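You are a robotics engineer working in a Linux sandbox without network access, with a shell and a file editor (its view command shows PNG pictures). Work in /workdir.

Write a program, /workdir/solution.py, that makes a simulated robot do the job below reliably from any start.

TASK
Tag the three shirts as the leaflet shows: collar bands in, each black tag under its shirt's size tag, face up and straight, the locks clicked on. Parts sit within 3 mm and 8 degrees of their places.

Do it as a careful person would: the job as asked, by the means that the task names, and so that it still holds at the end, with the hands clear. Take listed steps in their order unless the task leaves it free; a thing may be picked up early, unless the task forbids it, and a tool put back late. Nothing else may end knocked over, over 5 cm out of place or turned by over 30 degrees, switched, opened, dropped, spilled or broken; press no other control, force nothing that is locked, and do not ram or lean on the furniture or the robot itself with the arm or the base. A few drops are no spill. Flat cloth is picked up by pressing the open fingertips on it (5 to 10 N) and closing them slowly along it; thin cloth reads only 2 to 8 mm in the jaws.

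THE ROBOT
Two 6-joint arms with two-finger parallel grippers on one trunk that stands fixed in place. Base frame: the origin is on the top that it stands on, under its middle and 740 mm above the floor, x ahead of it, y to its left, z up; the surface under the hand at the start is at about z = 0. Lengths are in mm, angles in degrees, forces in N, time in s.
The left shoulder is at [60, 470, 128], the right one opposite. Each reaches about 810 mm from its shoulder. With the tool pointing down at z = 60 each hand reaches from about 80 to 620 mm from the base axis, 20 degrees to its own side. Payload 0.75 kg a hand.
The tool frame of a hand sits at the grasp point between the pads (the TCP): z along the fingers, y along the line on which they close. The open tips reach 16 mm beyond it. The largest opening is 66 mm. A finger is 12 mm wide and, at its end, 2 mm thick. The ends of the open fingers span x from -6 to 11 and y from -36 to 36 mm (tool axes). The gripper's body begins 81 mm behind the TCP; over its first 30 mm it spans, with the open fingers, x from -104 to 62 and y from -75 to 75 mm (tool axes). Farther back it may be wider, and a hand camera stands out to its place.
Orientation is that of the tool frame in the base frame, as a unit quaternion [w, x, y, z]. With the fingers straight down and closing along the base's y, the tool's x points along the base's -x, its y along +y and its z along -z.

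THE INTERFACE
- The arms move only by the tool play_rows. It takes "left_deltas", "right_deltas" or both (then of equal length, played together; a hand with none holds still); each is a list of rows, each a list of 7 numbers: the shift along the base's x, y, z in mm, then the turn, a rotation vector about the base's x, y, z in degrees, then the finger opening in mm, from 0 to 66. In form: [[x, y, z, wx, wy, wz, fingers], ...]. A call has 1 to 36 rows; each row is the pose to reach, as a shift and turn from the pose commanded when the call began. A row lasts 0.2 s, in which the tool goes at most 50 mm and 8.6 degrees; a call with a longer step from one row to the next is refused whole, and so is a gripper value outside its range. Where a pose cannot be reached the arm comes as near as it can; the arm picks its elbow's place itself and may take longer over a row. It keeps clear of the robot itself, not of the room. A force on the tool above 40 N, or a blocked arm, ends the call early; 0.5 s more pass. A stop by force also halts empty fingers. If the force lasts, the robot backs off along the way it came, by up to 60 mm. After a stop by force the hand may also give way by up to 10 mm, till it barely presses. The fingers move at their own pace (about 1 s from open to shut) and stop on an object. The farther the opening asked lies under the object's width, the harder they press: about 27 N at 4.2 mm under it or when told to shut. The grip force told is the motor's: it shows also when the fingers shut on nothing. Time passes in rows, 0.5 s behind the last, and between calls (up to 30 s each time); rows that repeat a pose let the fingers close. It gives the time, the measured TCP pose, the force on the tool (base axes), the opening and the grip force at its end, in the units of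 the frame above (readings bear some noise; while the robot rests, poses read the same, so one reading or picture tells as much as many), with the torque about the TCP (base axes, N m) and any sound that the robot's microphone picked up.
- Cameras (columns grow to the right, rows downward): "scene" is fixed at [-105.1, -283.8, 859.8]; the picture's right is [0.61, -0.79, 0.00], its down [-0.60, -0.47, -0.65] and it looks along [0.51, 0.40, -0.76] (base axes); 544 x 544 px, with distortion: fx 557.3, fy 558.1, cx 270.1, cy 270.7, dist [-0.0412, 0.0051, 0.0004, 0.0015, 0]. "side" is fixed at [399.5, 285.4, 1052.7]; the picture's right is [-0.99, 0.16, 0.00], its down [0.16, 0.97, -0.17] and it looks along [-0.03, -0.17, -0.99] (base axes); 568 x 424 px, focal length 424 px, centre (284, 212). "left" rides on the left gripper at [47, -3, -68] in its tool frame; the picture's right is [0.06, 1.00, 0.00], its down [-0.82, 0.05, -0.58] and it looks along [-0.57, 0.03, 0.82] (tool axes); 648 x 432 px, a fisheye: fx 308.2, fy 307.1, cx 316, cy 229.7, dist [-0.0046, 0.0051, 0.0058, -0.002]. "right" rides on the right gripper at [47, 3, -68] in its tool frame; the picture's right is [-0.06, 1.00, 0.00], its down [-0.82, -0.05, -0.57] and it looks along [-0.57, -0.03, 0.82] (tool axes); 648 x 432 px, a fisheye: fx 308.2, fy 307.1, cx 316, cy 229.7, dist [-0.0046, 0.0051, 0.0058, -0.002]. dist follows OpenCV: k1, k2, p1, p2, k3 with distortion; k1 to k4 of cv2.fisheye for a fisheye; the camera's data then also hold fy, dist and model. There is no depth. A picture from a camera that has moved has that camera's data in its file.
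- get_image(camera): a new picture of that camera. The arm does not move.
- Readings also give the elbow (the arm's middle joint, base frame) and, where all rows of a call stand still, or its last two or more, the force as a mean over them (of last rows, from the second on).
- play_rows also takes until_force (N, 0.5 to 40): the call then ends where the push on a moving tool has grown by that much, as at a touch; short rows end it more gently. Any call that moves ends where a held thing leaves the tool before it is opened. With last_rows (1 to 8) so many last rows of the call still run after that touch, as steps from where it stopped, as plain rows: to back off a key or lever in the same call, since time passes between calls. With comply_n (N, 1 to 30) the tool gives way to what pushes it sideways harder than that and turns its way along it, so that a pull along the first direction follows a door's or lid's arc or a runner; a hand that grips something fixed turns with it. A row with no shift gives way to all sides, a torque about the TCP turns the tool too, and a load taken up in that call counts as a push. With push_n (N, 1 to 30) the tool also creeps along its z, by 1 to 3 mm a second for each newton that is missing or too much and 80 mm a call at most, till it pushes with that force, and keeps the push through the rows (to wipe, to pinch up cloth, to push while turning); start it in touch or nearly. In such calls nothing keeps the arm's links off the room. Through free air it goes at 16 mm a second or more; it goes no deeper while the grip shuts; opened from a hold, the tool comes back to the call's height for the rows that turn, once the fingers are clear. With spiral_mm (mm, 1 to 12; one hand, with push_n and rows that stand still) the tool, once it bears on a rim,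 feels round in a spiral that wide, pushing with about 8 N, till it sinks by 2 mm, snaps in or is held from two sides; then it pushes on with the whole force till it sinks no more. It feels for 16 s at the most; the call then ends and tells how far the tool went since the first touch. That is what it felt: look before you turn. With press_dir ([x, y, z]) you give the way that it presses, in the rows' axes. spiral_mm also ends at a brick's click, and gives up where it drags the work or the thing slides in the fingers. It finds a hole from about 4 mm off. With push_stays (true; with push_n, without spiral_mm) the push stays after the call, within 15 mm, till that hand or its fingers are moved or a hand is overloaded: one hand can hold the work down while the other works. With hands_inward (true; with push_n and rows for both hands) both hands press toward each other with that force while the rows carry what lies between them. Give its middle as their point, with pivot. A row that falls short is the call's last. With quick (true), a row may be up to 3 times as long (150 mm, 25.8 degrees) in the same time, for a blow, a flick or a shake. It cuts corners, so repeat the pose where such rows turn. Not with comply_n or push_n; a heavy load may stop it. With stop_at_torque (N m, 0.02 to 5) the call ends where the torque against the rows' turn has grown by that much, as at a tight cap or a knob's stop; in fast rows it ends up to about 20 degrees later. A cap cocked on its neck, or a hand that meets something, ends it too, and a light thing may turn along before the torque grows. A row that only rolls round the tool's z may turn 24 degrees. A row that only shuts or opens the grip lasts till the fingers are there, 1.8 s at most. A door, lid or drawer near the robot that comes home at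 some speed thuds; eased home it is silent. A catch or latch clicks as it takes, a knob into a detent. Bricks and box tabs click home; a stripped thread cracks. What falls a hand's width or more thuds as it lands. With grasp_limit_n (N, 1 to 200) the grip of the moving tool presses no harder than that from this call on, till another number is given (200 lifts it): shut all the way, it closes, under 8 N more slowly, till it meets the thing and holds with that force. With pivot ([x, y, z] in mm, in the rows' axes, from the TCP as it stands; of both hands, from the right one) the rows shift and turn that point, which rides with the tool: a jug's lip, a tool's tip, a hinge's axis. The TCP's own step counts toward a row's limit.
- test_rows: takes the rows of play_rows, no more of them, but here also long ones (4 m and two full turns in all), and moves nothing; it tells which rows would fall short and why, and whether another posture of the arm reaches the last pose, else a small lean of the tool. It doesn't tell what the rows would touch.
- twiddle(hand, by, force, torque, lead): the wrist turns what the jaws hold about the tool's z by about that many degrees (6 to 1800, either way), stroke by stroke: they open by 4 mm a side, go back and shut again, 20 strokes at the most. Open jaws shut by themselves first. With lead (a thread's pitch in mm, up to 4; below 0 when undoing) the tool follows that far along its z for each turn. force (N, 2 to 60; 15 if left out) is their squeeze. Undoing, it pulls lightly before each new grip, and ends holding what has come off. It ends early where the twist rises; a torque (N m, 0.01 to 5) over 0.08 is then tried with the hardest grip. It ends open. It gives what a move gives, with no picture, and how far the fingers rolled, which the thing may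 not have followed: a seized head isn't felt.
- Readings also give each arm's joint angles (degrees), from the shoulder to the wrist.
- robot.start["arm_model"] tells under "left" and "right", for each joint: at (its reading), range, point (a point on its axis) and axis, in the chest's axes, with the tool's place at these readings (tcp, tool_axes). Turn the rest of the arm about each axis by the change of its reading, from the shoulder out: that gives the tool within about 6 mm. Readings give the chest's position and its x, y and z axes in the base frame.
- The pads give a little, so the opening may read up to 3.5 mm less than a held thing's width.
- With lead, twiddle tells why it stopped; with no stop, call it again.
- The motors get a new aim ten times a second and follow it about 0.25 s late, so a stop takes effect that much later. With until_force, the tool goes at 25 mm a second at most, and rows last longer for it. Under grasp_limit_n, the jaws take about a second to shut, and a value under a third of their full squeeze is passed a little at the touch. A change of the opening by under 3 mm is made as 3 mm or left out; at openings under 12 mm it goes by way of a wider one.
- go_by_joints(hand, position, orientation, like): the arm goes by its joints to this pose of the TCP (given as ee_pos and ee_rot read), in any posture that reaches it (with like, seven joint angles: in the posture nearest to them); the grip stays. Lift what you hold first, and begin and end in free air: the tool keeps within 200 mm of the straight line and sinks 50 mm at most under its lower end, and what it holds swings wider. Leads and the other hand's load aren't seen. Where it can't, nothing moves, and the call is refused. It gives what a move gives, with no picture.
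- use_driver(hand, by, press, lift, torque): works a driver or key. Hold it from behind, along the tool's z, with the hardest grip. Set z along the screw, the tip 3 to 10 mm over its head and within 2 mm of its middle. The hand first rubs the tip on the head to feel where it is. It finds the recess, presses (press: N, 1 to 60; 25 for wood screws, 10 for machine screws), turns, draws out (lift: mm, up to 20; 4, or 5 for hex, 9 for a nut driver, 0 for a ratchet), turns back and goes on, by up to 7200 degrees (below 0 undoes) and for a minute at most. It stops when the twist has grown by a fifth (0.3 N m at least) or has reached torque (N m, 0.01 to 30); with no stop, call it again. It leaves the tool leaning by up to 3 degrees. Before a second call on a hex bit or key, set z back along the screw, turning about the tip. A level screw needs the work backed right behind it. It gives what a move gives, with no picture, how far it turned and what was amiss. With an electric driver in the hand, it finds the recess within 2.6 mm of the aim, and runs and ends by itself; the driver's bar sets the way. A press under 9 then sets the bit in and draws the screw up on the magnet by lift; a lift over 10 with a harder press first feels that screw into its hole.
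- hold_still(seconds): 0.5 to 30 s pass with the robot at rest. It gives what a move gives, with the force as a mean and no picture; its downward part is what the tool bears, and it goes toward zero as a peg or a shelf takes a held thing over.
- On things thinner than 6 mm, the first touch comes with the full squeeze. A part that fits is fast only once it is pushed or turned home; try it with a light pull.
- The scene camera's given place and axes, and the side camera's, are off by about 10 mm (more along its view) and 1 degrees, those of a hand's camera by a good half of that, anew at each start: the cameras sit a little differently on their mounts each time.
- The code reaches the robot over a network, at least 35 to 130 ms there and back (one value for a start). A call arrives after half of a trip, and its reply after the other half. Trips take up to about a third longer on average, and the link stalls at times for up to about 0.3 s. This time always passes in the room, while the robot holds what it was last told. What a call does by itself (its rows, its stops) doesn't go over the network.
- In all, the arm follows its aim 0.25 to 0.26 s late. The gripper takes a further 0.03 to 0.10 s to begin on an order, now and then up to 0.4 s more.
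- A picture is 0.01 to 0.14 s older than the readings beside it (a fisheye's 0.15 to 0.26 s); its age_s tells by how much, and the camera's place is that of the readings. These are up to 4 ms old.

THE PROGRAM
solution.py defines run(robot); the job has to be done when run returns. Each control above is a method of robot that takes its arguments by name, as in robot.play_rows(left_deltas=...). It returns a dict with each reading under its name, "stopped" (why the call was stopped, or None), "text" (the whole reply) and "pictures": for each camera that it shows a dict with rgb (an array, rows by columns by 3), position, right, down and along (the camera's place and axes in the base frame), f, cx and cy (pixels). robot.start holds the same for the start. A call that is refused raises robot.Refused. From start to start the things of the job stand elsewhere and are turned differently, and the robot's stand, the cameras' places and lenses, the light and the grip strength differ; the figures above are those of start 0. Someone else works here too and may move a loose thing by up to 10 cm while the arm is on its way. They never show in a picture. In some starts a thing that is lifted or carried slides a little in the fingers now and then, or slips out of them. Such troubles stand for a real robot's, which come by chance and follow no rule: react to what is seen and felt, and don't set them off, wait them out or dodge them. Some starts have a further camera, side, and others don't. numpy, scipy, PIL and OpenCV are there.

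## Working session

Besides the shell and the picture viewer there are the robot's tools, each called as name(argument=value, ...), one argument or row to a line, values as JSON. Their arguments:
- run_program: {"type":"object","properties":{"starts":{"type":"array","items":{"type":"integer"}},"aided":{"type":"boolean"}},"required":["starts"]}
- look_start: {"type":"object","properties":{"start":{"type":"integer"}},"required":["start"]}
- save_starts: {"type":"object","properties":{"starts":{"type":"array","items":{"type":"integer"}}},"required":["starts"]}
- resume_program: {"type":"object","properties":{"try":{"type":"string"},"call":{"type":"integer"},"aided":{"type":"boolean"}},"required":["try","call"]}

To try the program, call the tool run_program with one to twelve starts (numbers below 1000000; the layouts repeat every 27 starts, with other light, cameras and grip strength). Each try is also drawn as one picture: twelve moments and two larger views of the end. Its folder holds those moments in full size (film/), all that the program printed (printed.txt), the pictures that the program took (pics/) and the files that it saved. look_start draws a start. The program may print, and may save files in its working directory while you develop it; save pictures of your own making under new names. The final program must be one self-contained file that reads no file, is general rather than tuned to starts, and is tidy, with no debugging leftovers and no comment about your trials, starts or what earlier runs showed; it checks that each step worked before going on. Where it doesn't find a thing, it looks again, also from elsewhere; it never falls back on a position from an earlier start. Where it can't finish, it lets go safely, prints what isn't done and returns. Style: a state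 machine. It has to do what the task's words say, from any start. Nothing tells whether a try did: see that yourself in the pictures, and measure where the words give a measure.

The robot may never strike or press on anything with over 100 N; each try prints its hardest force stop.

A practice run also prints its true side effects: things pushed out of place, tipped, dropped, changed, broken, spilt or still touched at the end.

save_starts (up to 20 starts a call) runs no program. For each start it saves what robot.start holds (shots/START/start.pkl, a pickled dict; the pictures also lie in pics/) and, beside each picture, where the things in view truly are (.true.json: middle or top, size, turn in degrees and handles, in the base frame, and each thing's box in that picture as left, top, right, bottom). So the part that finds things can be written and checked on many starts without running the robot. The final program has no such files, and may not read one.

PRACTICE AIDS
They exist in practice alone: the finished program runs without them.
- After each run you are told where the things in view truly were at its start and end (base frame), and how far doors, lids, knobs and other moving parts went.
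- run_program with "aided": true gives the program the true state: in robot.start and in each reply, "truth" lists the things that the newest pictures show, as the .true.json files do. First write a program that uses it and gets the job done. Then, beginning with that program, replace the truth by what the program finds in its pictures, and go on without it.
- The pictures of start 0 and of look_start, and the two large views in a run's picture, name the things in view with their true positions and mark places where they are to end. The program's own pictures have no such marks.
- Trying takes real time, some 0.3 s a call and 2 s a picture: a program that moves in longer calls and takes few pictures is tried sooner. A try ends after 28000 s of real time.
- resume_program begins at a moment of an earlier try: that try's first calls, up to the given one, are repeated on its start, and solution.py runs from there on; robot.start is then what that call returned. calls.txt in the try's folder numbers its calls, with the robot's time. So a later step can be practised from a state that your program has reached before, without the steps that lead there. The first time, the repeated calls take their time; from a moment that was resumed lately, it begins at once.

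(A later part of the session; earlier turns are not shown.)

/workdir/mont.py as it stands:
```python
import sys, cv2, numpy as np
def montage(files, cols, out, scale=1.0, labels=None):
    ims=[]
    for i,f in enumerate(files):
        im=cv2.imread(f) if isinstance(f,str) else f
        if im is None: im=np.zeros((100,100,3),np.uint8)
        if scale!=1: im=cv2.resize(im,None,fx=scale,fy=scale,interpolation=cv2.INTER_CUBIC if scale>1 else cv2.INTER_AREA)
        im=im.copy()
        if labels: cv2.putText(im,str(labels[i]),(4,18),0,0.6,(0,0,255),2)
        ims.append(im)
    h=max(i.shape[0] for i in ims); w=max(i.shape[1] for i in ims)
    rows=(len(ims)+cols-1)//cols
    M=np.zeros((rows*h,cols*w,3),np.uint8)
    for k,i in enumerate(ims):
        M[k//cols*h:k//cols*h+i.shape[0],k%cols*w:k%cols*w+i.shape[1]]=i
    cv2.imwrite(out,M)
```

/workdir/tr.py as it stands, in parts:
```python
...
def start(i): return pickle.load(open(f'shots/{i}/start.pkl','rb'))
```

View /workdir/v/a.png

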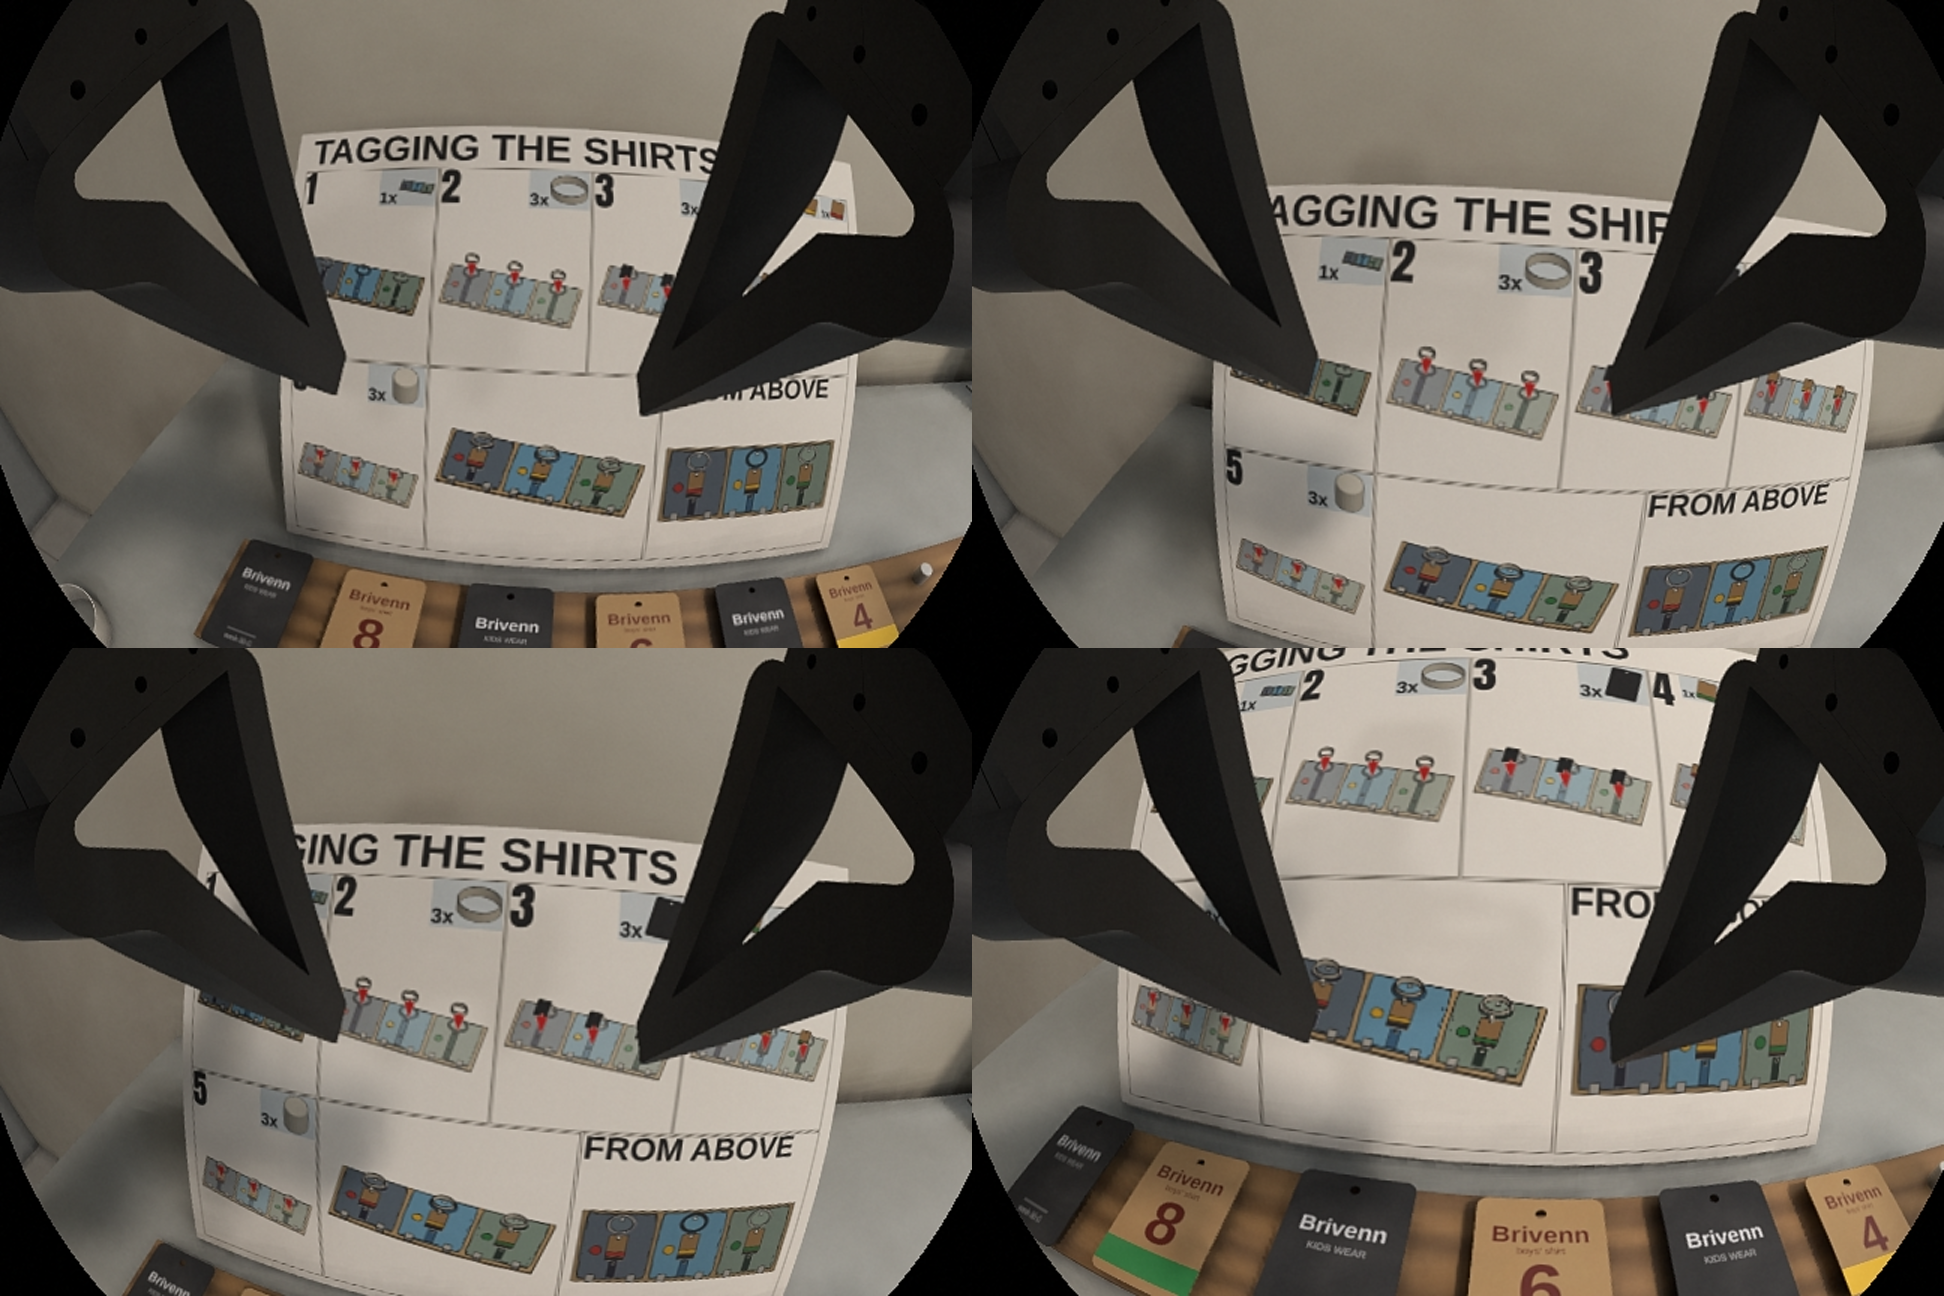

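```bash
cd /workdir; python3 -c "
from mont import *
import glob
f=sorted(glob.glob('runs/005_start6/pics/*.png'))
f=[x for x in f if '000_' not in x]
ims=[cv2.rotate(cv2.imread(x),cv2.ROTATE_180) for x in f]
montage([ims[i] for i in (5,6,7,9,10,11,12,13,4)],3,'v/a.png',1)
"
```

```text
(no output)
```

View /workdir/v/a.png

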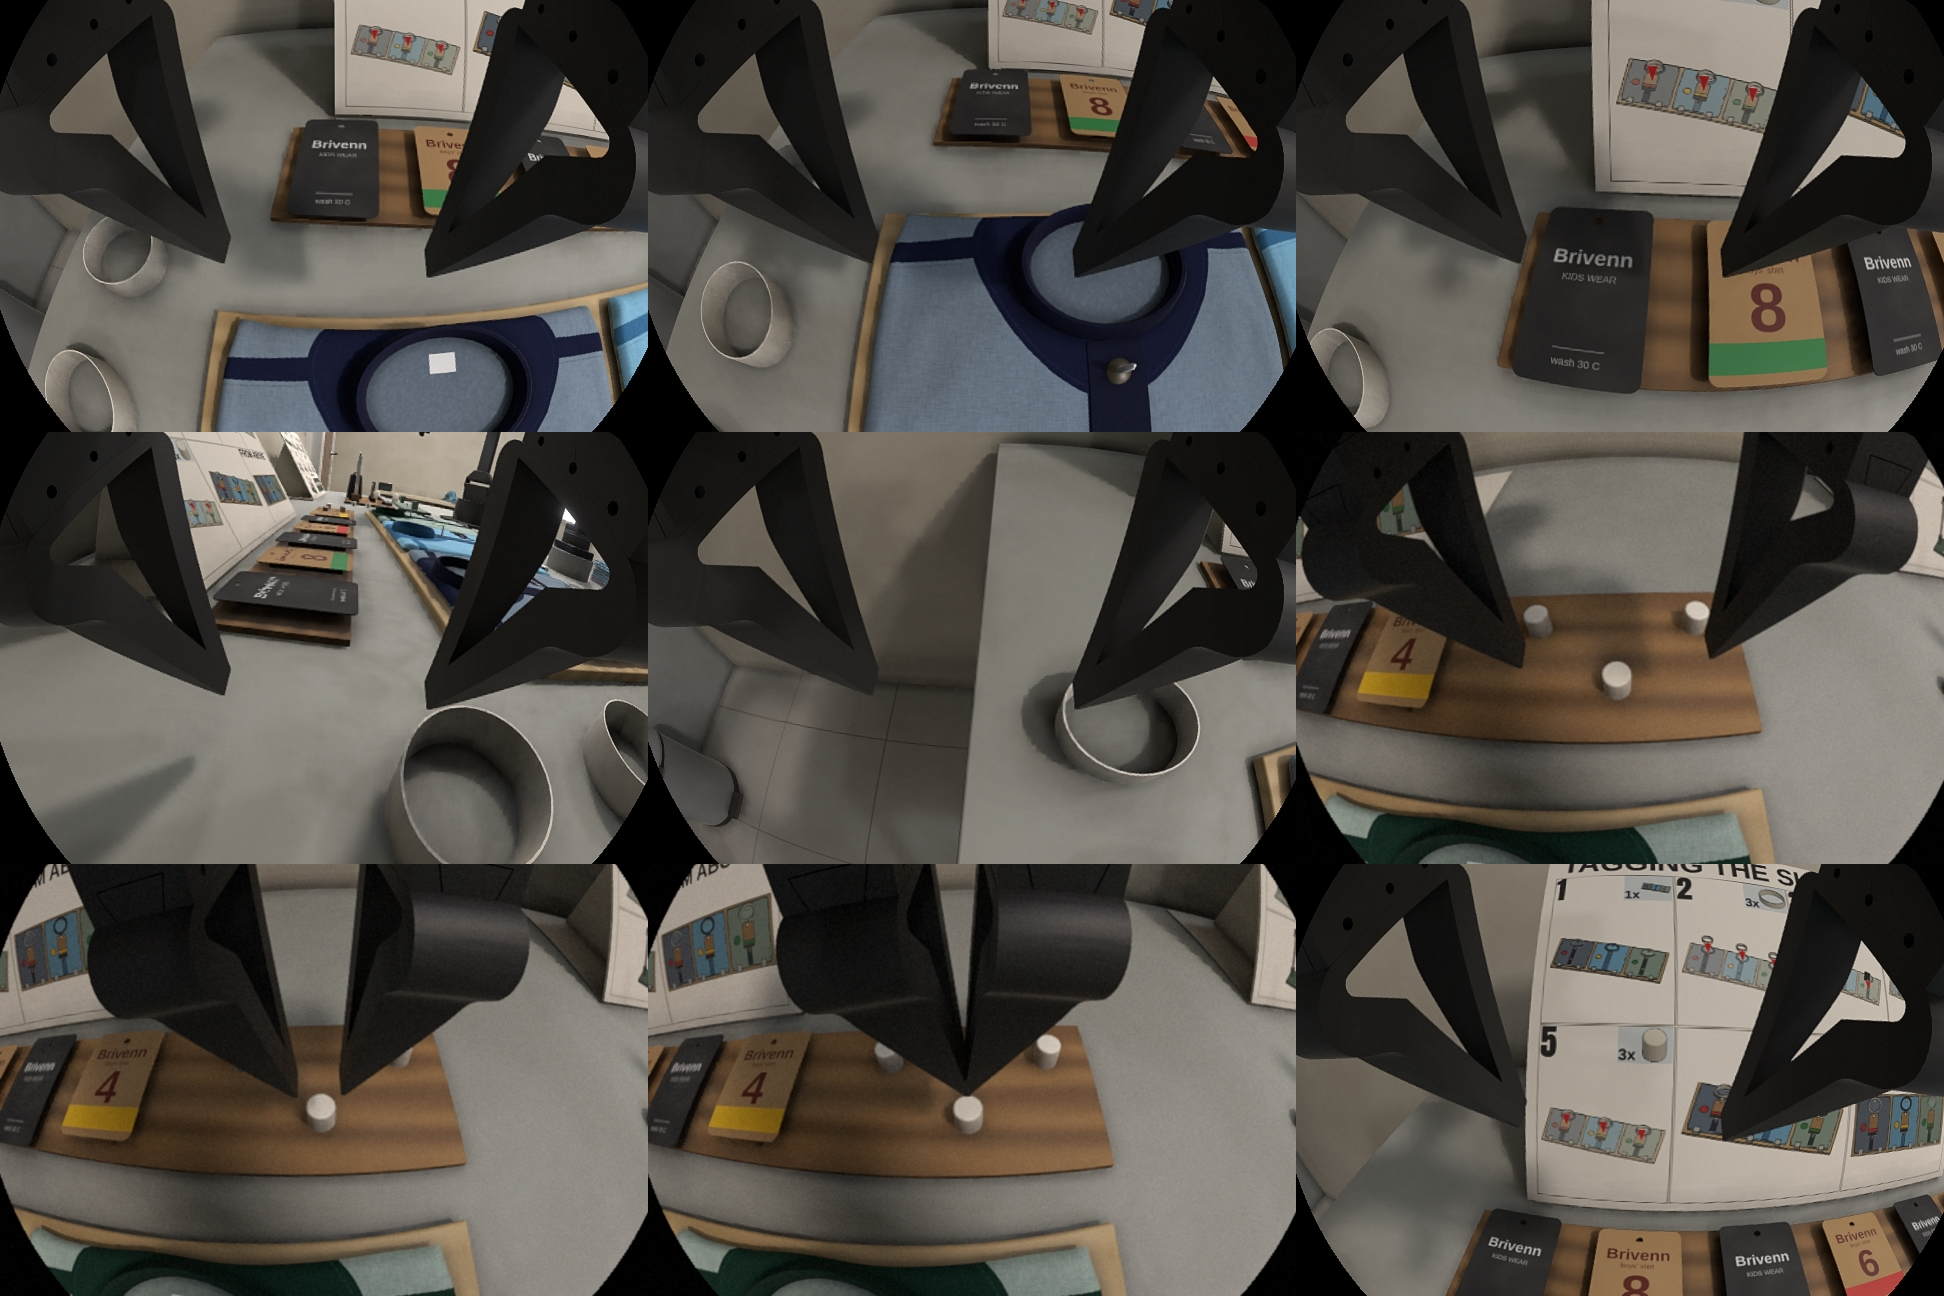

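```bash
cd /workdir; cat > lib0.py <<'E'
import math, pickle, time
import numpy as np, cv2
from scipy.spatial.transform import Rotation as Rot
DOWN=np.diag([-1.,1.,-1.])
def rot(v): return Rot.from_rotvec(np.radians(np.asarray(v,float))).as_matrix()
def rv(R): return np.degrees(Rot.from_matrix(R).as_rotvec())
def q2R(q): return Rot.from_quat([q[1],q[2],q[3],q[0]]).as_matrix()
def ori(yaw=0,pitch=0,roll=0):
    # pitch>0: fingers point forward (+x)
    return rot([0,0,yaw])@rot([0,-pitch,0])@rot([roll,0,0])@DOWN
LOG=[]
class Arm:
    def __init__(s,robot,name):
        s.robot=robot; s.name=name; s.take(robot.start); s.cp=s.p.copy(); s.cR=s.R.copy(); s.grip=s.gap
        LOG.append(dict(kind='start',r=robot.start))
    def take(s,r):
        n=s.name; s.last=r
        s.p=np.array(r[n+'_ee_pos'],float); s.R=q2R(r[n+'_ee_rot']); s.gap=r[n+'_finger_gap']; s.F=np.array(r[n+'_contact_force']); s.gf=r[n+'_grip_force']; s.q=np.array(r[n+'_joint angles'])
    def rows(s,p,R,grip,step=40,turn=8,hold=0):
        d=np.asarray(p,float)-s.cp; w=rv(R@s.cR.T)
        n=max(1,math.ceil(max(np.linalg.norm(d)/step,np.linalg.norm(w)/turn)))
        n=min(n,36-hold)
        return [[*(d*k/n),*(w*k/n),grip] for k in range(1,n+1)]+[[*d,*w,grip]]*hold
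    def move(s,p=None,R=None,grip=None,step=40,turn=8,hold=0,tag='',**kw):
        p=s.cp if p is None else np.asarray(p,float); R=s.cR if R is None else R
        grip=s.grip if grip is None else grip
        rows=[[float(x) for x in r] for r in s.rows(p,R,grip,step,turn,hold)]
        r=s.robot.play_rows(**{s.name+'_deltas':rows},**kw)
        s.take(r); s.grip=grip
        if r['stopped']: s.cp=s.p.copy(); s.cR=s.R.copy(); print('stopped',tag,r['stopped'])
        else: s.cp=p.copy(); s.cR=R.copy()
        LOG.append(dict(kind='move',arm=s.name,tag=tag,cp=p.copy(),cR=R.copy(),p=s.p,R=s.R,q=s.q,r=r,kw=kw))
        return r
    def look(s,tag='',cam=None):
        r=s.robot.get_image(camera=cam or s.name)
        LOG.append(dict(kind='pic',arm=s.name,cam=cam or s.name,tag=tag,p=s.p,R=s.R,q=s.q,gap=s.gap,r=r)); return r
def save():
    pickle.dump(LOG,open('log.pkl','wb'))
def things(robot,name):
    return sorted([t for t in robot.start['truth'] if name in t['name']],key=lambda t:-t['centre'][1])
E
cat > e2.py <<'E'
def run(robot):
    L=Arm(robot,'left'); Rr=Arm(robot,'right')
    B=things(robot,'shirt board')[0]; c=np.array(B['centre']); c[2]=0; yaw=B['yaw']+90; RB=rot([0,0,yaw])
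    def at(x,y,z): return c+RB@np.array([x,y,z])
    Rr.move([300,-300,250],ori())
    for A,y in ((L,210),(L,0),(Rr,-210)):
        if A is Rr: L.move([300,350,250],ori())
        for (x,dy,z,yw,pt) in [(20,0,200,0,-10),(0,0,120,0,-10),(50,0,110,0,0),(70,0,75,0,0),(40,0,70,0,0),(50,40*np.sign(y+1),80,-40*np.sign(y+1),0),(30,40*np.sign(y+1),80,-80*np.sign(y+1),10),(-40,0,100,0,0)]:
            A.move(at(x,y+dy,z),ori(yaw+yw,pt),hold=2,tag='survey'); A.look('survey')
        base=at(50,y,90)
        A.move(base,ori(yaw),hold=2,tag='base'); A.look('step')
        for ax in range(3):
            e=np.eye(3)[ax]
            for k,d in enumerate([2,4,6,8,10,12,14,15,16,17,15,13,11,9,7,5,3,1,0,-1,-2,-3,-4,-6,-8,-4,0]):
                A.move(base+e*d,hold=0,tag='step%d'%ax)
                if y==210 and k in (3,9,12,18,24): A.look('step')
        A.move(base,hold=10,tag='wait');A.move(base,hold=30,tag='wait')
    save()
E
cat lib0.py e2.py > solution.py
```

```text
(no output)
```

run_program(
  starts=[1],
  aided=true,
)

```text
start 1: the program ran to its end; ended at 288 s after 320 calls; force stops 0; side effects: none; picture: runs/006_start1/film.png
truly, at the start (base frame, mm): shirt board middle [310.0, 56.0, 20.0], turned -90.0 degrees; collar band middle [231.0, 477.0, 10.0], turned -110.0 degrees; black hang tag middle [499.0, 350.0, 14.0], turned -90.0 degrees; size six tag middle [501.0, 104.0, 14.0], turned -90.0 degrees; collar band middle [331.0, 462.0, 10.0], turned -88.0 degrees; black hang tag middle [499.0, 186.0, 14.0], turned -90.0 degrees; size four tag middle [503.0, -60.0, 14.0], turned -90.0 degrees; collar band middle [415.0, 487.0, 10.0], turned -85.0 degrees; black hang tag middle [499.0, 22.0, 14.0], turned -90.0 degrees; size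 eight tag middle [499.0, 268.0, 14.0], turned -90.0 degrees; tag lock middle [520.0, -140.0, 12.0], turned 90.0 degrees; tag lock middle [484.0, -182.0, 12.0], turned 90.0 degrees; tag lock middle [520.0, -224.0, 12.0], turned 90.0 degrees; tag rack middle [502.0, 70.0, 7.0], turned -90.0 degrees; tagging leaflet middle [666.0, 51.0, 133.0], turned -92.0 degrees; eyelet middle [370.0, -425.0, 8.0], turned 90.0 degrees
truly, at the end (base frame, mm): shirt board middle [310.0, 56.0, 20.0], turned -90.0 degrees; collar band middle [231.0, 477.0, 10.0], turned -110.0 degrees; black hang tag middle [499.0, 350.0, 14.0], turned -90.0 degrees; size six tag middle [501.0, 104.0, 14.0], turned -90.0 degrees; collar band middle [331.0, 462.0, 10.0], turned -88.0 degrees; black hang tag middle [499.0, 186.0, 14.0], turned -90.0 degrees; size four tag middle [503.0, -60.0, 14.0], turned -90.0 degrees; collar band middle [415.0, 487.0, 10.0], turned -85.0 degrees; black hang tag middle [499.0, 22.0, 14.0], turned -90.0 degrees; size eight tag middle [499.0, 268.0, 14.0], turned -90.0 degrees; tag lock middle [520.0, -140.0, 12.0], turned 90.0 degrees; tag lock middle [484.0, -182.0, 12.0], turned 90.0 degrees; tag lock middle [520.0, -224.0, 12.0], turned 90.0 degrees; eyelet middle [370.0, -425.0, 8.0], turned 90.0 degrees; thumb nut middle [310.0, -425.0, 7.0], turned 90.0 degrees; eyelet middle [415.0, -425.0, 8.0], turned 90.0 degrees
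```

```bash
cd /workdir; cat > kin.py <<'E'
import numpy as np
from lib0 import rot,rv,q2R,ori,DOWN
def Rx(a): c,s=np.cos(a),np.sin(a); return np.array([[1,0,0],[0,c,-s],[0,s,c]])
def Ry(a): c,s=np.cos(a),np.sin(a); return np.array([[c,0,s],[0,1,0],[-s,0,c]])
def Rz(a): c,s=np.cos(a),np.sin(a); return np.array([[c,-s,0],[s,c,0],[0,0,1]])
def poe(model,q7):
    R=np.eye(3); t=np.zeros(3)
    for a,p,q0,q in zip(model['axis'],model['point'],model['at'],q7):
        Ri=rot(np.array(a)*(q-q0)); p=np.array(p)
        t=t+R@(p-Ri@p); R=R@Ri
    return R@np.array(model['tcp'])+t+[0,0,128], R@np.array(model['tool_axes']).T
E
python3 - <<'E'
import pickle
from kin import *
np.set_printoptions(precision=2,suppress=True,linewidth=160)
L=pickle.load(open('runs/006_start1/log.pkl','rb'))
M=L[0]['r']['arm_model']
for side in ('left','right'):
    m=M[side]
    # zero configuration
    R=np.eye(3); t=np.zeros(3)
    for a,p,q0 in zip(m['axis'],m['point'],m['at']):
        print(side,R@np.array(p)+t,R@np.array(a))
        Ri=rot(np.array(a)*(0-q0)); p=np.array(p); t=t+R@(p-Ri@p); R=R@Ri
    print(poe(m,[0]*7))
err=[poe(M[e['arm']],e['q'])[0]-e['p'] for e in L if e['kind']=='move']
print(np.mean(err,0),np.std(err,0))
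n=0
for e in L:
    if e['kind']=='move' and e['tag'] in('base','step0','step2','wait') :
        if e['tag']=='base': b=e['cp']; n+=1
        if n==1: print(e['tag'],e['cp']-b,e['p']-b,rv(e['R']@e['cR'].T),e['r']['left_contact_force'])
E
```

```text
left [ 60. 470. -48.] [ 0.  0. -1.]
left [ 60. 470.   0.] [-0.  1.  0.]
left [ 60. 470.   0.] [0. 0. 0.]
left [119.52 469.96 300.05] [-0.  1. -0.]
left [119.47 469.99 500.05] [ 0.  0. -1.]
left [119.51 469.97 600.08] [0. 1. 0.]
left [119.55 470.01 704.79] [-0.  0. -1.]
(array([119.52, 469.96, 927.8 ]), array([[ 1.,  0., -0.],
       [-0.,  1., -0.],
       [ 0.,  0.,  1.]]))
right [  60. -470.  -48.] [0. 0. 1.]
right [  60. -470.    0.] [0. 1. 0.]
right [  60. -470.    0.] [0. 0. 0.]
right [ 119.57 -470.03  300.05] [ 0.  1. -0.]
right [ 119.62 -469.98  500.  ] [0. 0. 1.]
right [ 119.66 -470.04  600.03] [ 0.  1. -0.]
right [ 119.64 -469.98  704.74] [0. 0. 1.]
(array([ 119.56, -469.95,  927.75]), array([[ 1., -0., -0.],
       [ 0.,  1.,  0.],
       [ 0., -0.,  1.]]))
[-0.02 -0.01  0.  ] [0.24 0.24 0.26]
base [0. 0. 0.] [-5.5  1.9  2.8] [-0.34 -0.34 -0.11] [-10.2, 5.8, -2.6]
step0 [2. 0. 0.] [-3.   1.2  3.1] [-0.34 -0.34 -0.11] [-10.9, 5.9, -1.8]
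step0 [4. 0. 0.] [-0.2  1.3  3.3] [-0.34 -0.34 -0.23] [-10.7, 6.8, -2.7]
step0 [6. 0. 0.] [2.1 1.7 3.6] [-0.34 -0.34 -0.23] [-10.2, 5.3, -1.6]
step0 [8. 0. 0.] [3.5 1.2 3.8] [-0.34 -0.34 -0.11] [-10.3, 6.9, -2.3]
step0 [10.  0.  0.] [5.3 1.8 2.4] [-0.34 -0.23 -0.11] [-9.9, 6.5, -1.6]
step0 [12.  0.  0.] [7.7 2.1 2.6] [-0.34 -0.34 -0.11] [-11.6, 5.8, -1.6]
step0 [14.  0.  0.] [9.7 1.7 3.7] [-0.46 -0.34 -0.11] [-10.7, 6.6, -2.0]
step0 [15.  0.  0.] [10.5  1.8  3.8] [-0.46 -0.34 -0.11] [-10.9, 6.6, -2.6]
step0 [16.  0.  0.] [11.6  2.1  4. ] [-0.46 -0.34 -0.11] [-10.7, 6.4, -1.9]
step0 [17.  0.  0.] [12.3  1.8  4.1] [-0.46 -0.34 -0.11] [-11.1, 5.4, -1.9]
step0 [15.  0.  0.] [12.3  1.8  4.1] [-0.46 -0.34 -0.11] [-2.5, 1.2, 2.9]
step0 [13.  0.  0.] [12.3  1.8  4.1] [-0.46 -0.34 -0.11] [2.5, -0.3, 2.6]
step0 [11.  0.  0.] [10.7  1.8  3.2] [-0.34 -0.23 -0.11] [4.9, -3.1, 3.3]
step0 [9. 0. 0.] [8.3 2.1 1. ] [-0.11  0.11 -0.11] [7.8, -3.3, 2.7]
step0 [7. 0. 0.] [ 6.2  2.3 -0.7] [ 0.11  0.34 -0.11] [7.7, -5.1, 1.2]
step0 [5. 0. 0.] [ 4.2  2.8 -2.4] [ 0.34  0.57 -0.11] [10.3, -6.2, 0.8]
step0 [3. 0. 0.] [ 2.   2.7 -4.3] [ 0.34  0.8  -0.11] [11.2, -5.9, 0.6]
step0 [1. 0. 0.] [-0.1  2.5 -5.4] [ 0.46  1.03 -0.11] [12.6, -7.5, -0.7]
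step0 [0. 0. 0.] [-1.   2.7 -5.1] [ 0.46  1.03 -0.23] [12.9, -7.3, -0.9]
step0 [-1.  0.  0.] [-2.9  2.9 -5. ] [ 0.57  1.15 -0.23] [12.4, -7.6, -1.2]
step0 [-2.  0.  0.] [-3.9  2.3 -5.7] [ 0.57  1.15 -0.11] [11.9, -7.4, -0.9]
step0 [-3.  0.  0.] [-4.1  2.4 -5.2] [ 0.46  1.03 -0.11] [12.8, -8.0, -1.5]
step0 [-4.  0.  0.] [-5.6  2.5 -5.9] [ 0.57  1.15 -0.11] [12.5, -7.9, -0.6]
step0 [-6.  0.  0.] [-7.4  2.8 -5.1] [ 0.46  1.03 -0.11] [12.1, -7.3, -0.3]
step0 [-8.  0.  0.] [-9.   2.9 -5.3] [ 0.46  1.03 -0.11] [12.5, -7.1, -2.3]
step0 [-4.  0.  0.] [-9.5  2.7 -4.7] [ 0.46  0.92 -0.11] [-2.7, 1.8, -3.6]
step0 [0. 0. 0.] [-5.1  2.6 -1.6] [ 0.11  0.46 -0.11] [-6.7, 3.4, -2.4]
step2 [0. 0. 2.] [-1.2 -0.2  3. ] [-0.34 -0.23 -0.11] [2.4, -2.6, 0.1]
step2 [0. 0. 4.] [-1.9  0.4  3. ] [-0.11  0.11 -0.11] [2.4, -2.9, -1.6]
step2 [0. 0. 6.] [-3.   1.5  3. ] [ 0.11  0.34 -0.11] [1.1, -2.3, -3.8]
step2 [0. 0. 8.] [-3.5  1.6  3. ] [ 0.23  0.57 -0.11] [-3.0, 2.0, -5.3]
step2 [ 0.  0. 10.] [-4.4  2.3  3.4] [ 0.34  0.8  -0.11] [-2.4, 1.1, -6.0]
step2 [ 0.  0. 12.] [-5.1  2.6  4.1] [ 0.57  1.15 -0.11] [-1.4, 1.3, -8.0]
step2 [ 0.  0. 14.] [-5.   2.6  4.9] [ 0.57  1.15 -0.11] [-0.8, 0.5, -7.6]
step2 [ 0.  0. 15.] [-4.8  2.6  6.1] [ 0.69  1.26 -0.11] [-0.8, -0.1, -8.3]
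step2 [ 0.  0. 16.] [-4.7  2.5  6.6] [ 0.69  1.26 -0.11] [0.8, -0.5, -7.8]
step2 [ 0.  0. 17.] [-4.8  2.6  7.2] [ 0.69  1.26 -0.11] [1.2, -2.1, -7.7]
step2 [ 0.  0. 15.] [-4.8  2.6  7.2] [ 0.69  1.26 -0.11] [0.4, -1.4, -6.3]
step2 [ 0.  0. 13.] [-4.5  2.4  7.2] [ 0.57  1.26 -0.11] [3.7, -2.6, -2.8]
step2 [ 0.  0. 11.] [-3.2  1.6  7.3] [ 0.46  0.92 -0.11] [7.2, -6.0, -0.6]
step2 [0. 0. 9.] [-2.5  0.7  7.2] [ 0.23  0.57 -0.11] [8.1, -5.9, 1.3]
step2 [0. 0. 7.] [-2.   0.3  6.7] [ 0.11  0.34 -0.11] [6.8, -6.0, 2.1]
step2 [0. 0. 5.] [-1.8  0.5  5.7] [ 0.    0.34 -0.11] [6.5, -5.5, 1.9]
step2 [0. 0. 3.] [-1.8  0.6  4.3] [-0.11  0.11 -0.11] [6.7, -5.5, 2.0]
step2 [0. 0. 1.] [-1.8  0.5  3.4] [-0.23  0.   -0.11] [4.6, -3.6, 3.1]
step2 [0. 0. 0.] [-1.7  0.5  3.2] [-0.23 -0.11 -0.11] [4.7, -4.2, 4.8]
step2 [ 0.  0. -1.] [-2.3  1.   1.8] [-0.23  0.   -0.11] [4.5, -4.2, 3.3]
step2 [ 0.  0. -2.] [-2.2  1.1  1.1] [-0.23 -0.11 -0.11] [4.0, -3.6, 2.8]
step2 [ 0.  0. -3.] [-2.   1.   0.8] [-0.34 -0.23 -0.11] [3.0, -3.1, 3.6]
step2 [ 0.  0. -4.] [-1.9  0.9  0.8] [-0.23 -0.23 -0.11] [2.9, -2.8, 3.9]
step2 [ 0.  0. -6.] [-1.5  0.7  0. ] [-0.57 -0.34 -0.11] [1.6, -2.5, 4.4]
step2 [ 0.  0. -8.] [-1.4  0.8 -1.1] [-0.46 -0.57 -0.11] [0.6, -1.6, 5.1]
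step2 [ 0.  0. -4.] [-1.9  1.2 -1.1] [-0.46 -0.46 -0.11] [0.8, -0.2, 1.4]
step2 [0. 0. 0.] [-4.4  2.8 -0.8] [ 0.    0.34 -0.11] [-6.7, 4.2, -4.3]
wait [0. 0. 0.] [-4.5  2.9 -0.8] [ 0.11  0.34 -0.11] [-5.3, 3.3, -4.6]
wait [0. 0. 0.] [-4.5  2.9 -0.8] [ 0.11  0.34 -0.11] [-6.2, 3.0, -3.6]
```

```bash
cd /workdir; cat >> kin.py <<'E'
SH={'left':np.array([60,470,128.]),'right':np.array([60,-470,128.])}
SG={'left':-1,'right':1}
def q6(side,q7):
    "reading (7, deg) -> 6 joint angles (rad), all turning about +z/+y"
    q=np.radians(np.array(q7,float)[[0,1,3,4,5,6]]); q[[0,3,5]]*=SG[side]; return q
def fk(side,q):
    R=Rz(q[0])@Ry(q[1]); p=SH[side]+R@[59.55,0,300.05]
    R=R@Ry(q[2]); p=p+R@[0,0,300.]
    R=R@Rz(q[3])@Ry(q[4])@Rz(q[5])
    return p+R[:,2]*199.75,R
def ik(side,p,R):
    w=np.asarray(p)-199.75*R[:,2]-SH[side]
    q0=np.arctan2(w[1],w[0]); r=np.hypot(w[0],w[1]); d=np.hypot(r,w[2])
    a=np.hypot(59.55,300.05); b=300.; off=np.arctan2(59.55,300.05)
    c=(d*d-a*a-b*b)/(2*a*b)
    if abs(c)>1: return None
    e=np.arccos(c)
    q1=np.arctan2(r,w[2])-np.arctan2(b*np.sin(e),a+b*np.cos(e))-off
    q2=e+off
    W=(Rz(q0)@Ry(q1+q2)).T@R
    return np.array([q0,q1,q2,np.arctan2(W[1,2],W[0,2]),np.arccos(np.clip(W[2,2],-1,1)),np.arctan2(W[2,1],-W[2,0])])
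E
python3 - <<'E'
import pickle
from kin import *
np.set_printoptions(precision=2,suppress=True,linewidth=160)
L=pickle.load(open('runs/006_start1/log.pkl','rb'))
n=0; prev=None
E=[]
for e in L:
    if e['kind']=='move':
        s=e['arm']; qc=ik(s,e['cp'],e['cR']); q=ik(s,e['p'],e['R']); E.append(np.degrees(q-q6(s,e['q'])))
        if e['tag']=='base': n+=1
        if (e['tag']=='survey' or (n==1 and e['tag'] in('base','step1'))) and prev is not None: print(e['tag'],s[0],'dq',np.degrees(qc-prev),'lag',np.degrees(qc-q))
        prev=qc
print(np.mean(E,0),np.std(E,0))
E
```

```text
survey l dq [-69.12  13.89  -5.21  -5.55  -0.36 -68.97] lag [-0.08 -1.06  0.5   0.17 -0.55 -0.08]
survey l dq [ -1.82   0.49  15.15  -0.41 -15.74  -0.2 ] lag [-0.23 -0.15  0.07  0.08 -0.54 -0.34]
survey l dq [ 1.41  2.69 -2.    5.96 -8.91 -0.36] lag [ 0.26  1.1  -0.87  0.51 -0.32 -0.16]
survey l dq [ 1.7   5.61 -0.28  0.   -5.32  1.7 ] lag [ 0.02  1.41 -1.11  0.53 -0.4  -0.11]
survey l dq [-2.61 -3.7   6.24  0.   -2.54 -2.61] lag [-0.16 -0.68 -0.23  0.4  -0.38 -0.13]
survey l dq [ 6.46 -3.06  1.88  0.    1.18 46.46] lag [-0.45 -1.03  0.15  0.88 -0.52 -0.86]
survey l dq [  3.31  -6.33   8.5  -10.11  -7.58  48.91] lag [-0.54 -1.08  0.62  0.89 -1.8  -0.91]
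survey l dq [ -18.81   -4.08   -0.4    10.11    9.87 -104.42] lag [-0.27 -0.06 -0.69 -0.02 -0.06 -0.6 ]
base l dq [  9.95  13.08 -13.79   0.     0.71   9.95] lag [ 0.19  1.47 -1.36  0.1   0.37  0.04]
step1 l dq [ 0.26 -0.19  0.26  0.   -0.06  0.26] lag [ 0.18  0.36 -0.82  0.18  0.02 -0.02]
step1 l dq [ 0.26 -0.19  0.25  0.   -0.06  0.26] lag [ 0.14  0.22 -0.62  0.11  0.04 -0.13]
step1 l dq [ 0.27 -0.19  0.25  0.   -0.06  0.27] lag [ 0.06 -0.03 -0.29  0.17 -0.13 -0.13]
step1 l dq [ 0.27 -0.19  0.25  0.   -0.06  0.27] lag [-0.02 -0.17 -0.2   0.17 -0.08 -0.21]
step1 l dq [ 0.27 -0.19  0.25  0.   -0.06  0.27] lag [ 0.04 -0.33 -0.18  0.13 -0.1  -0.13]
step1 l dq [ 0.27 -0.18  0.24  0.   -0.06  0.27] lag [ 0.16 -0.55 -0.19  0.05 -0.18  0.02]
step1 l dq [ 0.27 -0.18  0.24  0.   -0.06  0.27] lag [ 0.05 -0.69 -0.08  0.11 -0.26 -0.11]
step1 l dq [ 0.14 -0.09  0.12  0.   -0.03  0.14] lag [ 0.04 -0.7  -0.11  0.29 -0.25 -0.2 ]
step1 l dq [ 0.14 -0.09  0.12  0.   -0.03  0.14] lag [ 0.09 -0.74 -0.12  0.18 -0.26 -0.22]
step1 l dq [ 0.14 -0.09  0.12  0.   -0.03  0.14] lag [ 0.08 -0.64 -0.28  0.17 -0.2  -0.23]
step1 l dq [-0.27  0.18 -0.24  0.    0.06 -0.27] lag [-0.2  -0.46 -0.52  0.17 -0.15 -0.5 ]
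step1 l dq [-0.27  0.18 -0.24  0.    0.06 -0.27] lag [-0.26 -0.26 -0.75  0.18 -0.11 -0.57]
step1 l dq [-0.27  0.18 -0.24  0.    0.06 -0.27] lag [-0.29 -0.1  -0.97  0.18 -0.05 -0.49]
step1 l dq [-0.27  0.19 -0.25  0.    0.06 -0.27] lag [-0.31  0.07 -1.01  0.23 -0.01 -0.52]
step1 l dq [-0.27  0.19 -0.25  0.    0.06 -0.27] lag [-0.31  0.29 -0.97  0.13  0.07 -0.48]
step1 l dq [-0.27  0.19 -0.25  0.    0.06 -0.27] lag [-0.33  0.4  -0.89  0.17  0.05 -0.53]
step1 l dq [-0.26  0.19 -0.25  0.    0.06 -0.26] lag [-0.27  0.66 -0.94  0.14  0.09 -0.44]
step1 l dq [-0.26  0.19 -0.25  0.    0.06 -0.26] lag [-0.39  0.96 -1.17  0.18  0.18 -0.58]
step1 l dq [-0.13  0.1  -0.13  0.    0.03 -0.13] lag [-0.43  0.89 -1.07  0.18  0.14 -0.73]
step1 l dq [-0.13  0.1  -0.13  0.    0.03 -0.13] lag [-0.31  1.07 -1.17  0.11  0.17 -0.58]
step1 l dq [-0.13  0.1  -0.13  0.    0.03 -0.13] lag [-0.28  1.11 -1.07  0.14  0.19 -0.46]
step1 l dq [-0.13  0.1  -0.13  0.    0.03 -0.13] lag [-0.4   1.26 -1.11  0.17  0.23 -0.59]
step1 l dq [-0.13  0.1  -0.13  0.    0.03 -0.13] lag [-0.31  1.35 -1.17  0.2   0.36 -0.52]
step1 l dq [-0.26  0.19 -0.26  0.    0.07 -0.26] lag [-0.39  1.35 -1.16  0.2   0.35 -0.59]
step1 l dq [-0.26  0.2  -0.27  0.    0.07 -0.26] lag [-0.3   1.43 -1.17  0.2   0.28 -0.5 ]
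step1 l dq [ 0.51 -0.39  0.53  0.   -0.14  0.51] lag [ 0.06  1.02 -0.59  0.2   0.11 -0.14]
step1 l dq [ 0.52 -0.39  0.52  0.   -0.13  0.52] lag [ 0.06  0.55 -0.1   0.17 -0.07 -0.13]
survey l dq [-19.43  28.19 -64.47  -8.38  42.08 -21.4 ] lag [-0.24  0.96 -1.38 -0.61  0.65 -0.23]
survey l dq [ -1.84  -3.71  21.69   0.15 -18.06   0.78] lag [ 0.02 -1.46 -0.52 -0.49  0.28  0.48]
survey l dq [ 1.41  2.23 -2.46  8.23 -5.5   0.77] lag [-0.03  0.71 -1.31  0.28  0.4  -0.18]
survey l dq [ 1.77  4.08 -0.35  0.   -3.72  1.77] lag [ 0.03  1.23 -1.69  0.21  0.73 -0.01]
survey l dq [-2.69 -3.66  7.42  0.   -3.76 -2.69] lag [-0.35 -1.35 -1.12  0.15  0.69 -0.27]
survey l dq [ 3.72 -5.79  7.89  0.   -2.1  43.72] lag [-0.1  -1.6  -0.21  0.59  0.01  0.1 ]
survey l dq [  0.14  -7.69  13.07  -5.6  -14.04  42.64] lag [-0.25 -1.71  0.17  0.91 -0.8  -0.69]
survey l dq [-11.98   3.64 -10.43   5.6   15.44 -94.48] lag [ 0.09  1.   -1.3  -0.26  0.56  0.04]
survey r dq [ 72.61  32.87 -28.81   7.22   2.87  72.96] lag [-0.01  0.28  0.34 -0.24 -0.19 -0.19]
survey r dq [  1.94  -0.32  15.96   0.29 -15.76  -0.1 ] lag [ 0.29  0.11  0.48 -0.04 -0.67 -0.12]
survey r dq [-1.5   2.28 -2.03 -7.52 -7.07  0.2 ] lag [ 0.01  1.23 -0.63 -0.42 -0.5   0.36]
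survey r dq [-1.85  4.71 -0.29  0.   -4.42 -1.85] lag [ 0.04  1.64 -0.94 -0.35 -0.05  0.28]
survey r dq [ 2.82 -3.29  6.25  0.   -2.96  2.82] lag [ 0.43 -0.71  0.09 -0.31 -0.59  0.67]
survey r dq [ -4.84  -4.41   4.65   0.    -0.24 -44.84] lag [ 0.5  -0.93  0.35 -1.05 -0.89  1.06]
survey r dq [ -1.18  -6.87  10.5    7.64 -11.24 -45.21] lag [ 0.63 -1.2   0.96 -1.18 -2.39  1.18]
survey r dq [14.96  0.52 -5.59 -7.64 12.67 98.98] lag [ 0.1   0.98 -0.71  0.1  -0.2   0.29]
[-0.   -0.02  0.03  0.01 -0.04 -0.01] [0.04 0.05 0.07 0.06 0.07 0.07]
```

```bash
cd /workdir; cat > cam.py <<'E'
import numpy as np, cv2
class Cam:
    def __init__(s,pic):
        s.rgb=pic.get('rgb'); s.p=np.array(pic['position'],float)
        R=np.array([pic['right'],pic['down'],pic['along']],float).T
        U,_,V=np.linalg.svd(R); s.R=U@V
        s.f=np.array([pic['f'],pic.get('fy',pic['f'])]); s.c=np.array([pic['cx'],pic['cy']])
        s.model=pic.get('model'); s.k=np.array(pic.get('dist',[0]*5),float)
    def local(s,P):
        P=np.asarray(P,float); x,y,z=P[...,0],P[...,1],P[...,2]; k=s.k
        if s.model=='fisheye':
            r=np.hypot(x,y)+1e-9; t=np.arctan2(r,z); t2=t*t
            g=t*(1+t2*(k[0]+t2*(k[1]+t2*(k[2]+t2*k[3]))))/r
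            return np.stack([x*g,y*g],-1)*s.f+s.c
        x=x/z;y=y/z;r2=x*x+y*y; g=1+r2*(k[0]+r2*(k[1]+r2*k[4]))
        return np.stack([x*g+2*k[2]*x*y+k[3]*(r2+2*x*x),y*g+k[2]*(r2+2*y*y)+2*k[3]*x*y],-1)*s.f+s.c
    def proj(s,P): return s.local((np.asarray(P,float)-s.p)@s.R)
    def ray_local(s,uv):
        m=(np.asarray(uv,float)-s.c)/s.f; k=s.k
        if s.model=='fisheye':
            d=np.linalg.norm(m,axis=-1)+1e-9; t=d.copy()
            for _ in range(8):
                t2=t*t; t=d/(1+t2*(k[0]+t2*(k[1]+t2*(k[2]+t2*k[3]))))
            return np.concatenate([m*(np.sin(t)/d)[...,None],np.cos(t)[...,None]],-1)
        u=m.copy()
        for _ in range(8):
            v=np.concatenate([u,np.ones(u.shape[:-1]+(1,))],-1); u=u+(m-(s.local(v)-s.c)/s.f)
        v=np.concatenate([u,np.ones(u.shape[:-1]+(1,))],-1); return v/np.linalg.norm(v,axis=-1,keepdims=True)
    def ray(s,uv): return s.ray_local(uv)@s.R.T
    def plane(s,uv,z):
        d=s.ray(uv); return s.p+d*((z-s.p[2])/d[...,2])[...,None]
    def ortho(s,x0,x1,y0,y1,z,res,R=np.eye(3),t=np.zeros(3)):
        "top view, +x up, +y left"
        xs=np.arange(x1,x0,-res); ys=np.arange(y1,y0,-res)
        X,Y=np.meshgrid(xs,ys,indexing='ij'); P=np.stack([X,Y,np.full_like(X,z)],-1)@R.T+t
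        uv=s.proj(P).astype(np.float32)
        return cv2.remap(s.rgb,uv[...,0],uv[...,1],cv2.INTER_CUBIC)
E
python3 - <<'E'
import pickle
from kin import *; from cam import *; from mont import montage
L=pickle.load(open('runs/006_start1/log.pkl','rb'))
P=[e for e in L if e['kind']=='pic' and e['tag']=='survey']
ims=[cv2.rotate(e['r']['pictures'][e['cam']]['rgb'][...,::-1],cv2.ROTATE_180) for e in P]
montage([ims[i] for i in (0,1,4,6,9,12,14,17,20)],3,'v/a.png')
E
```

```text
(no output)
```

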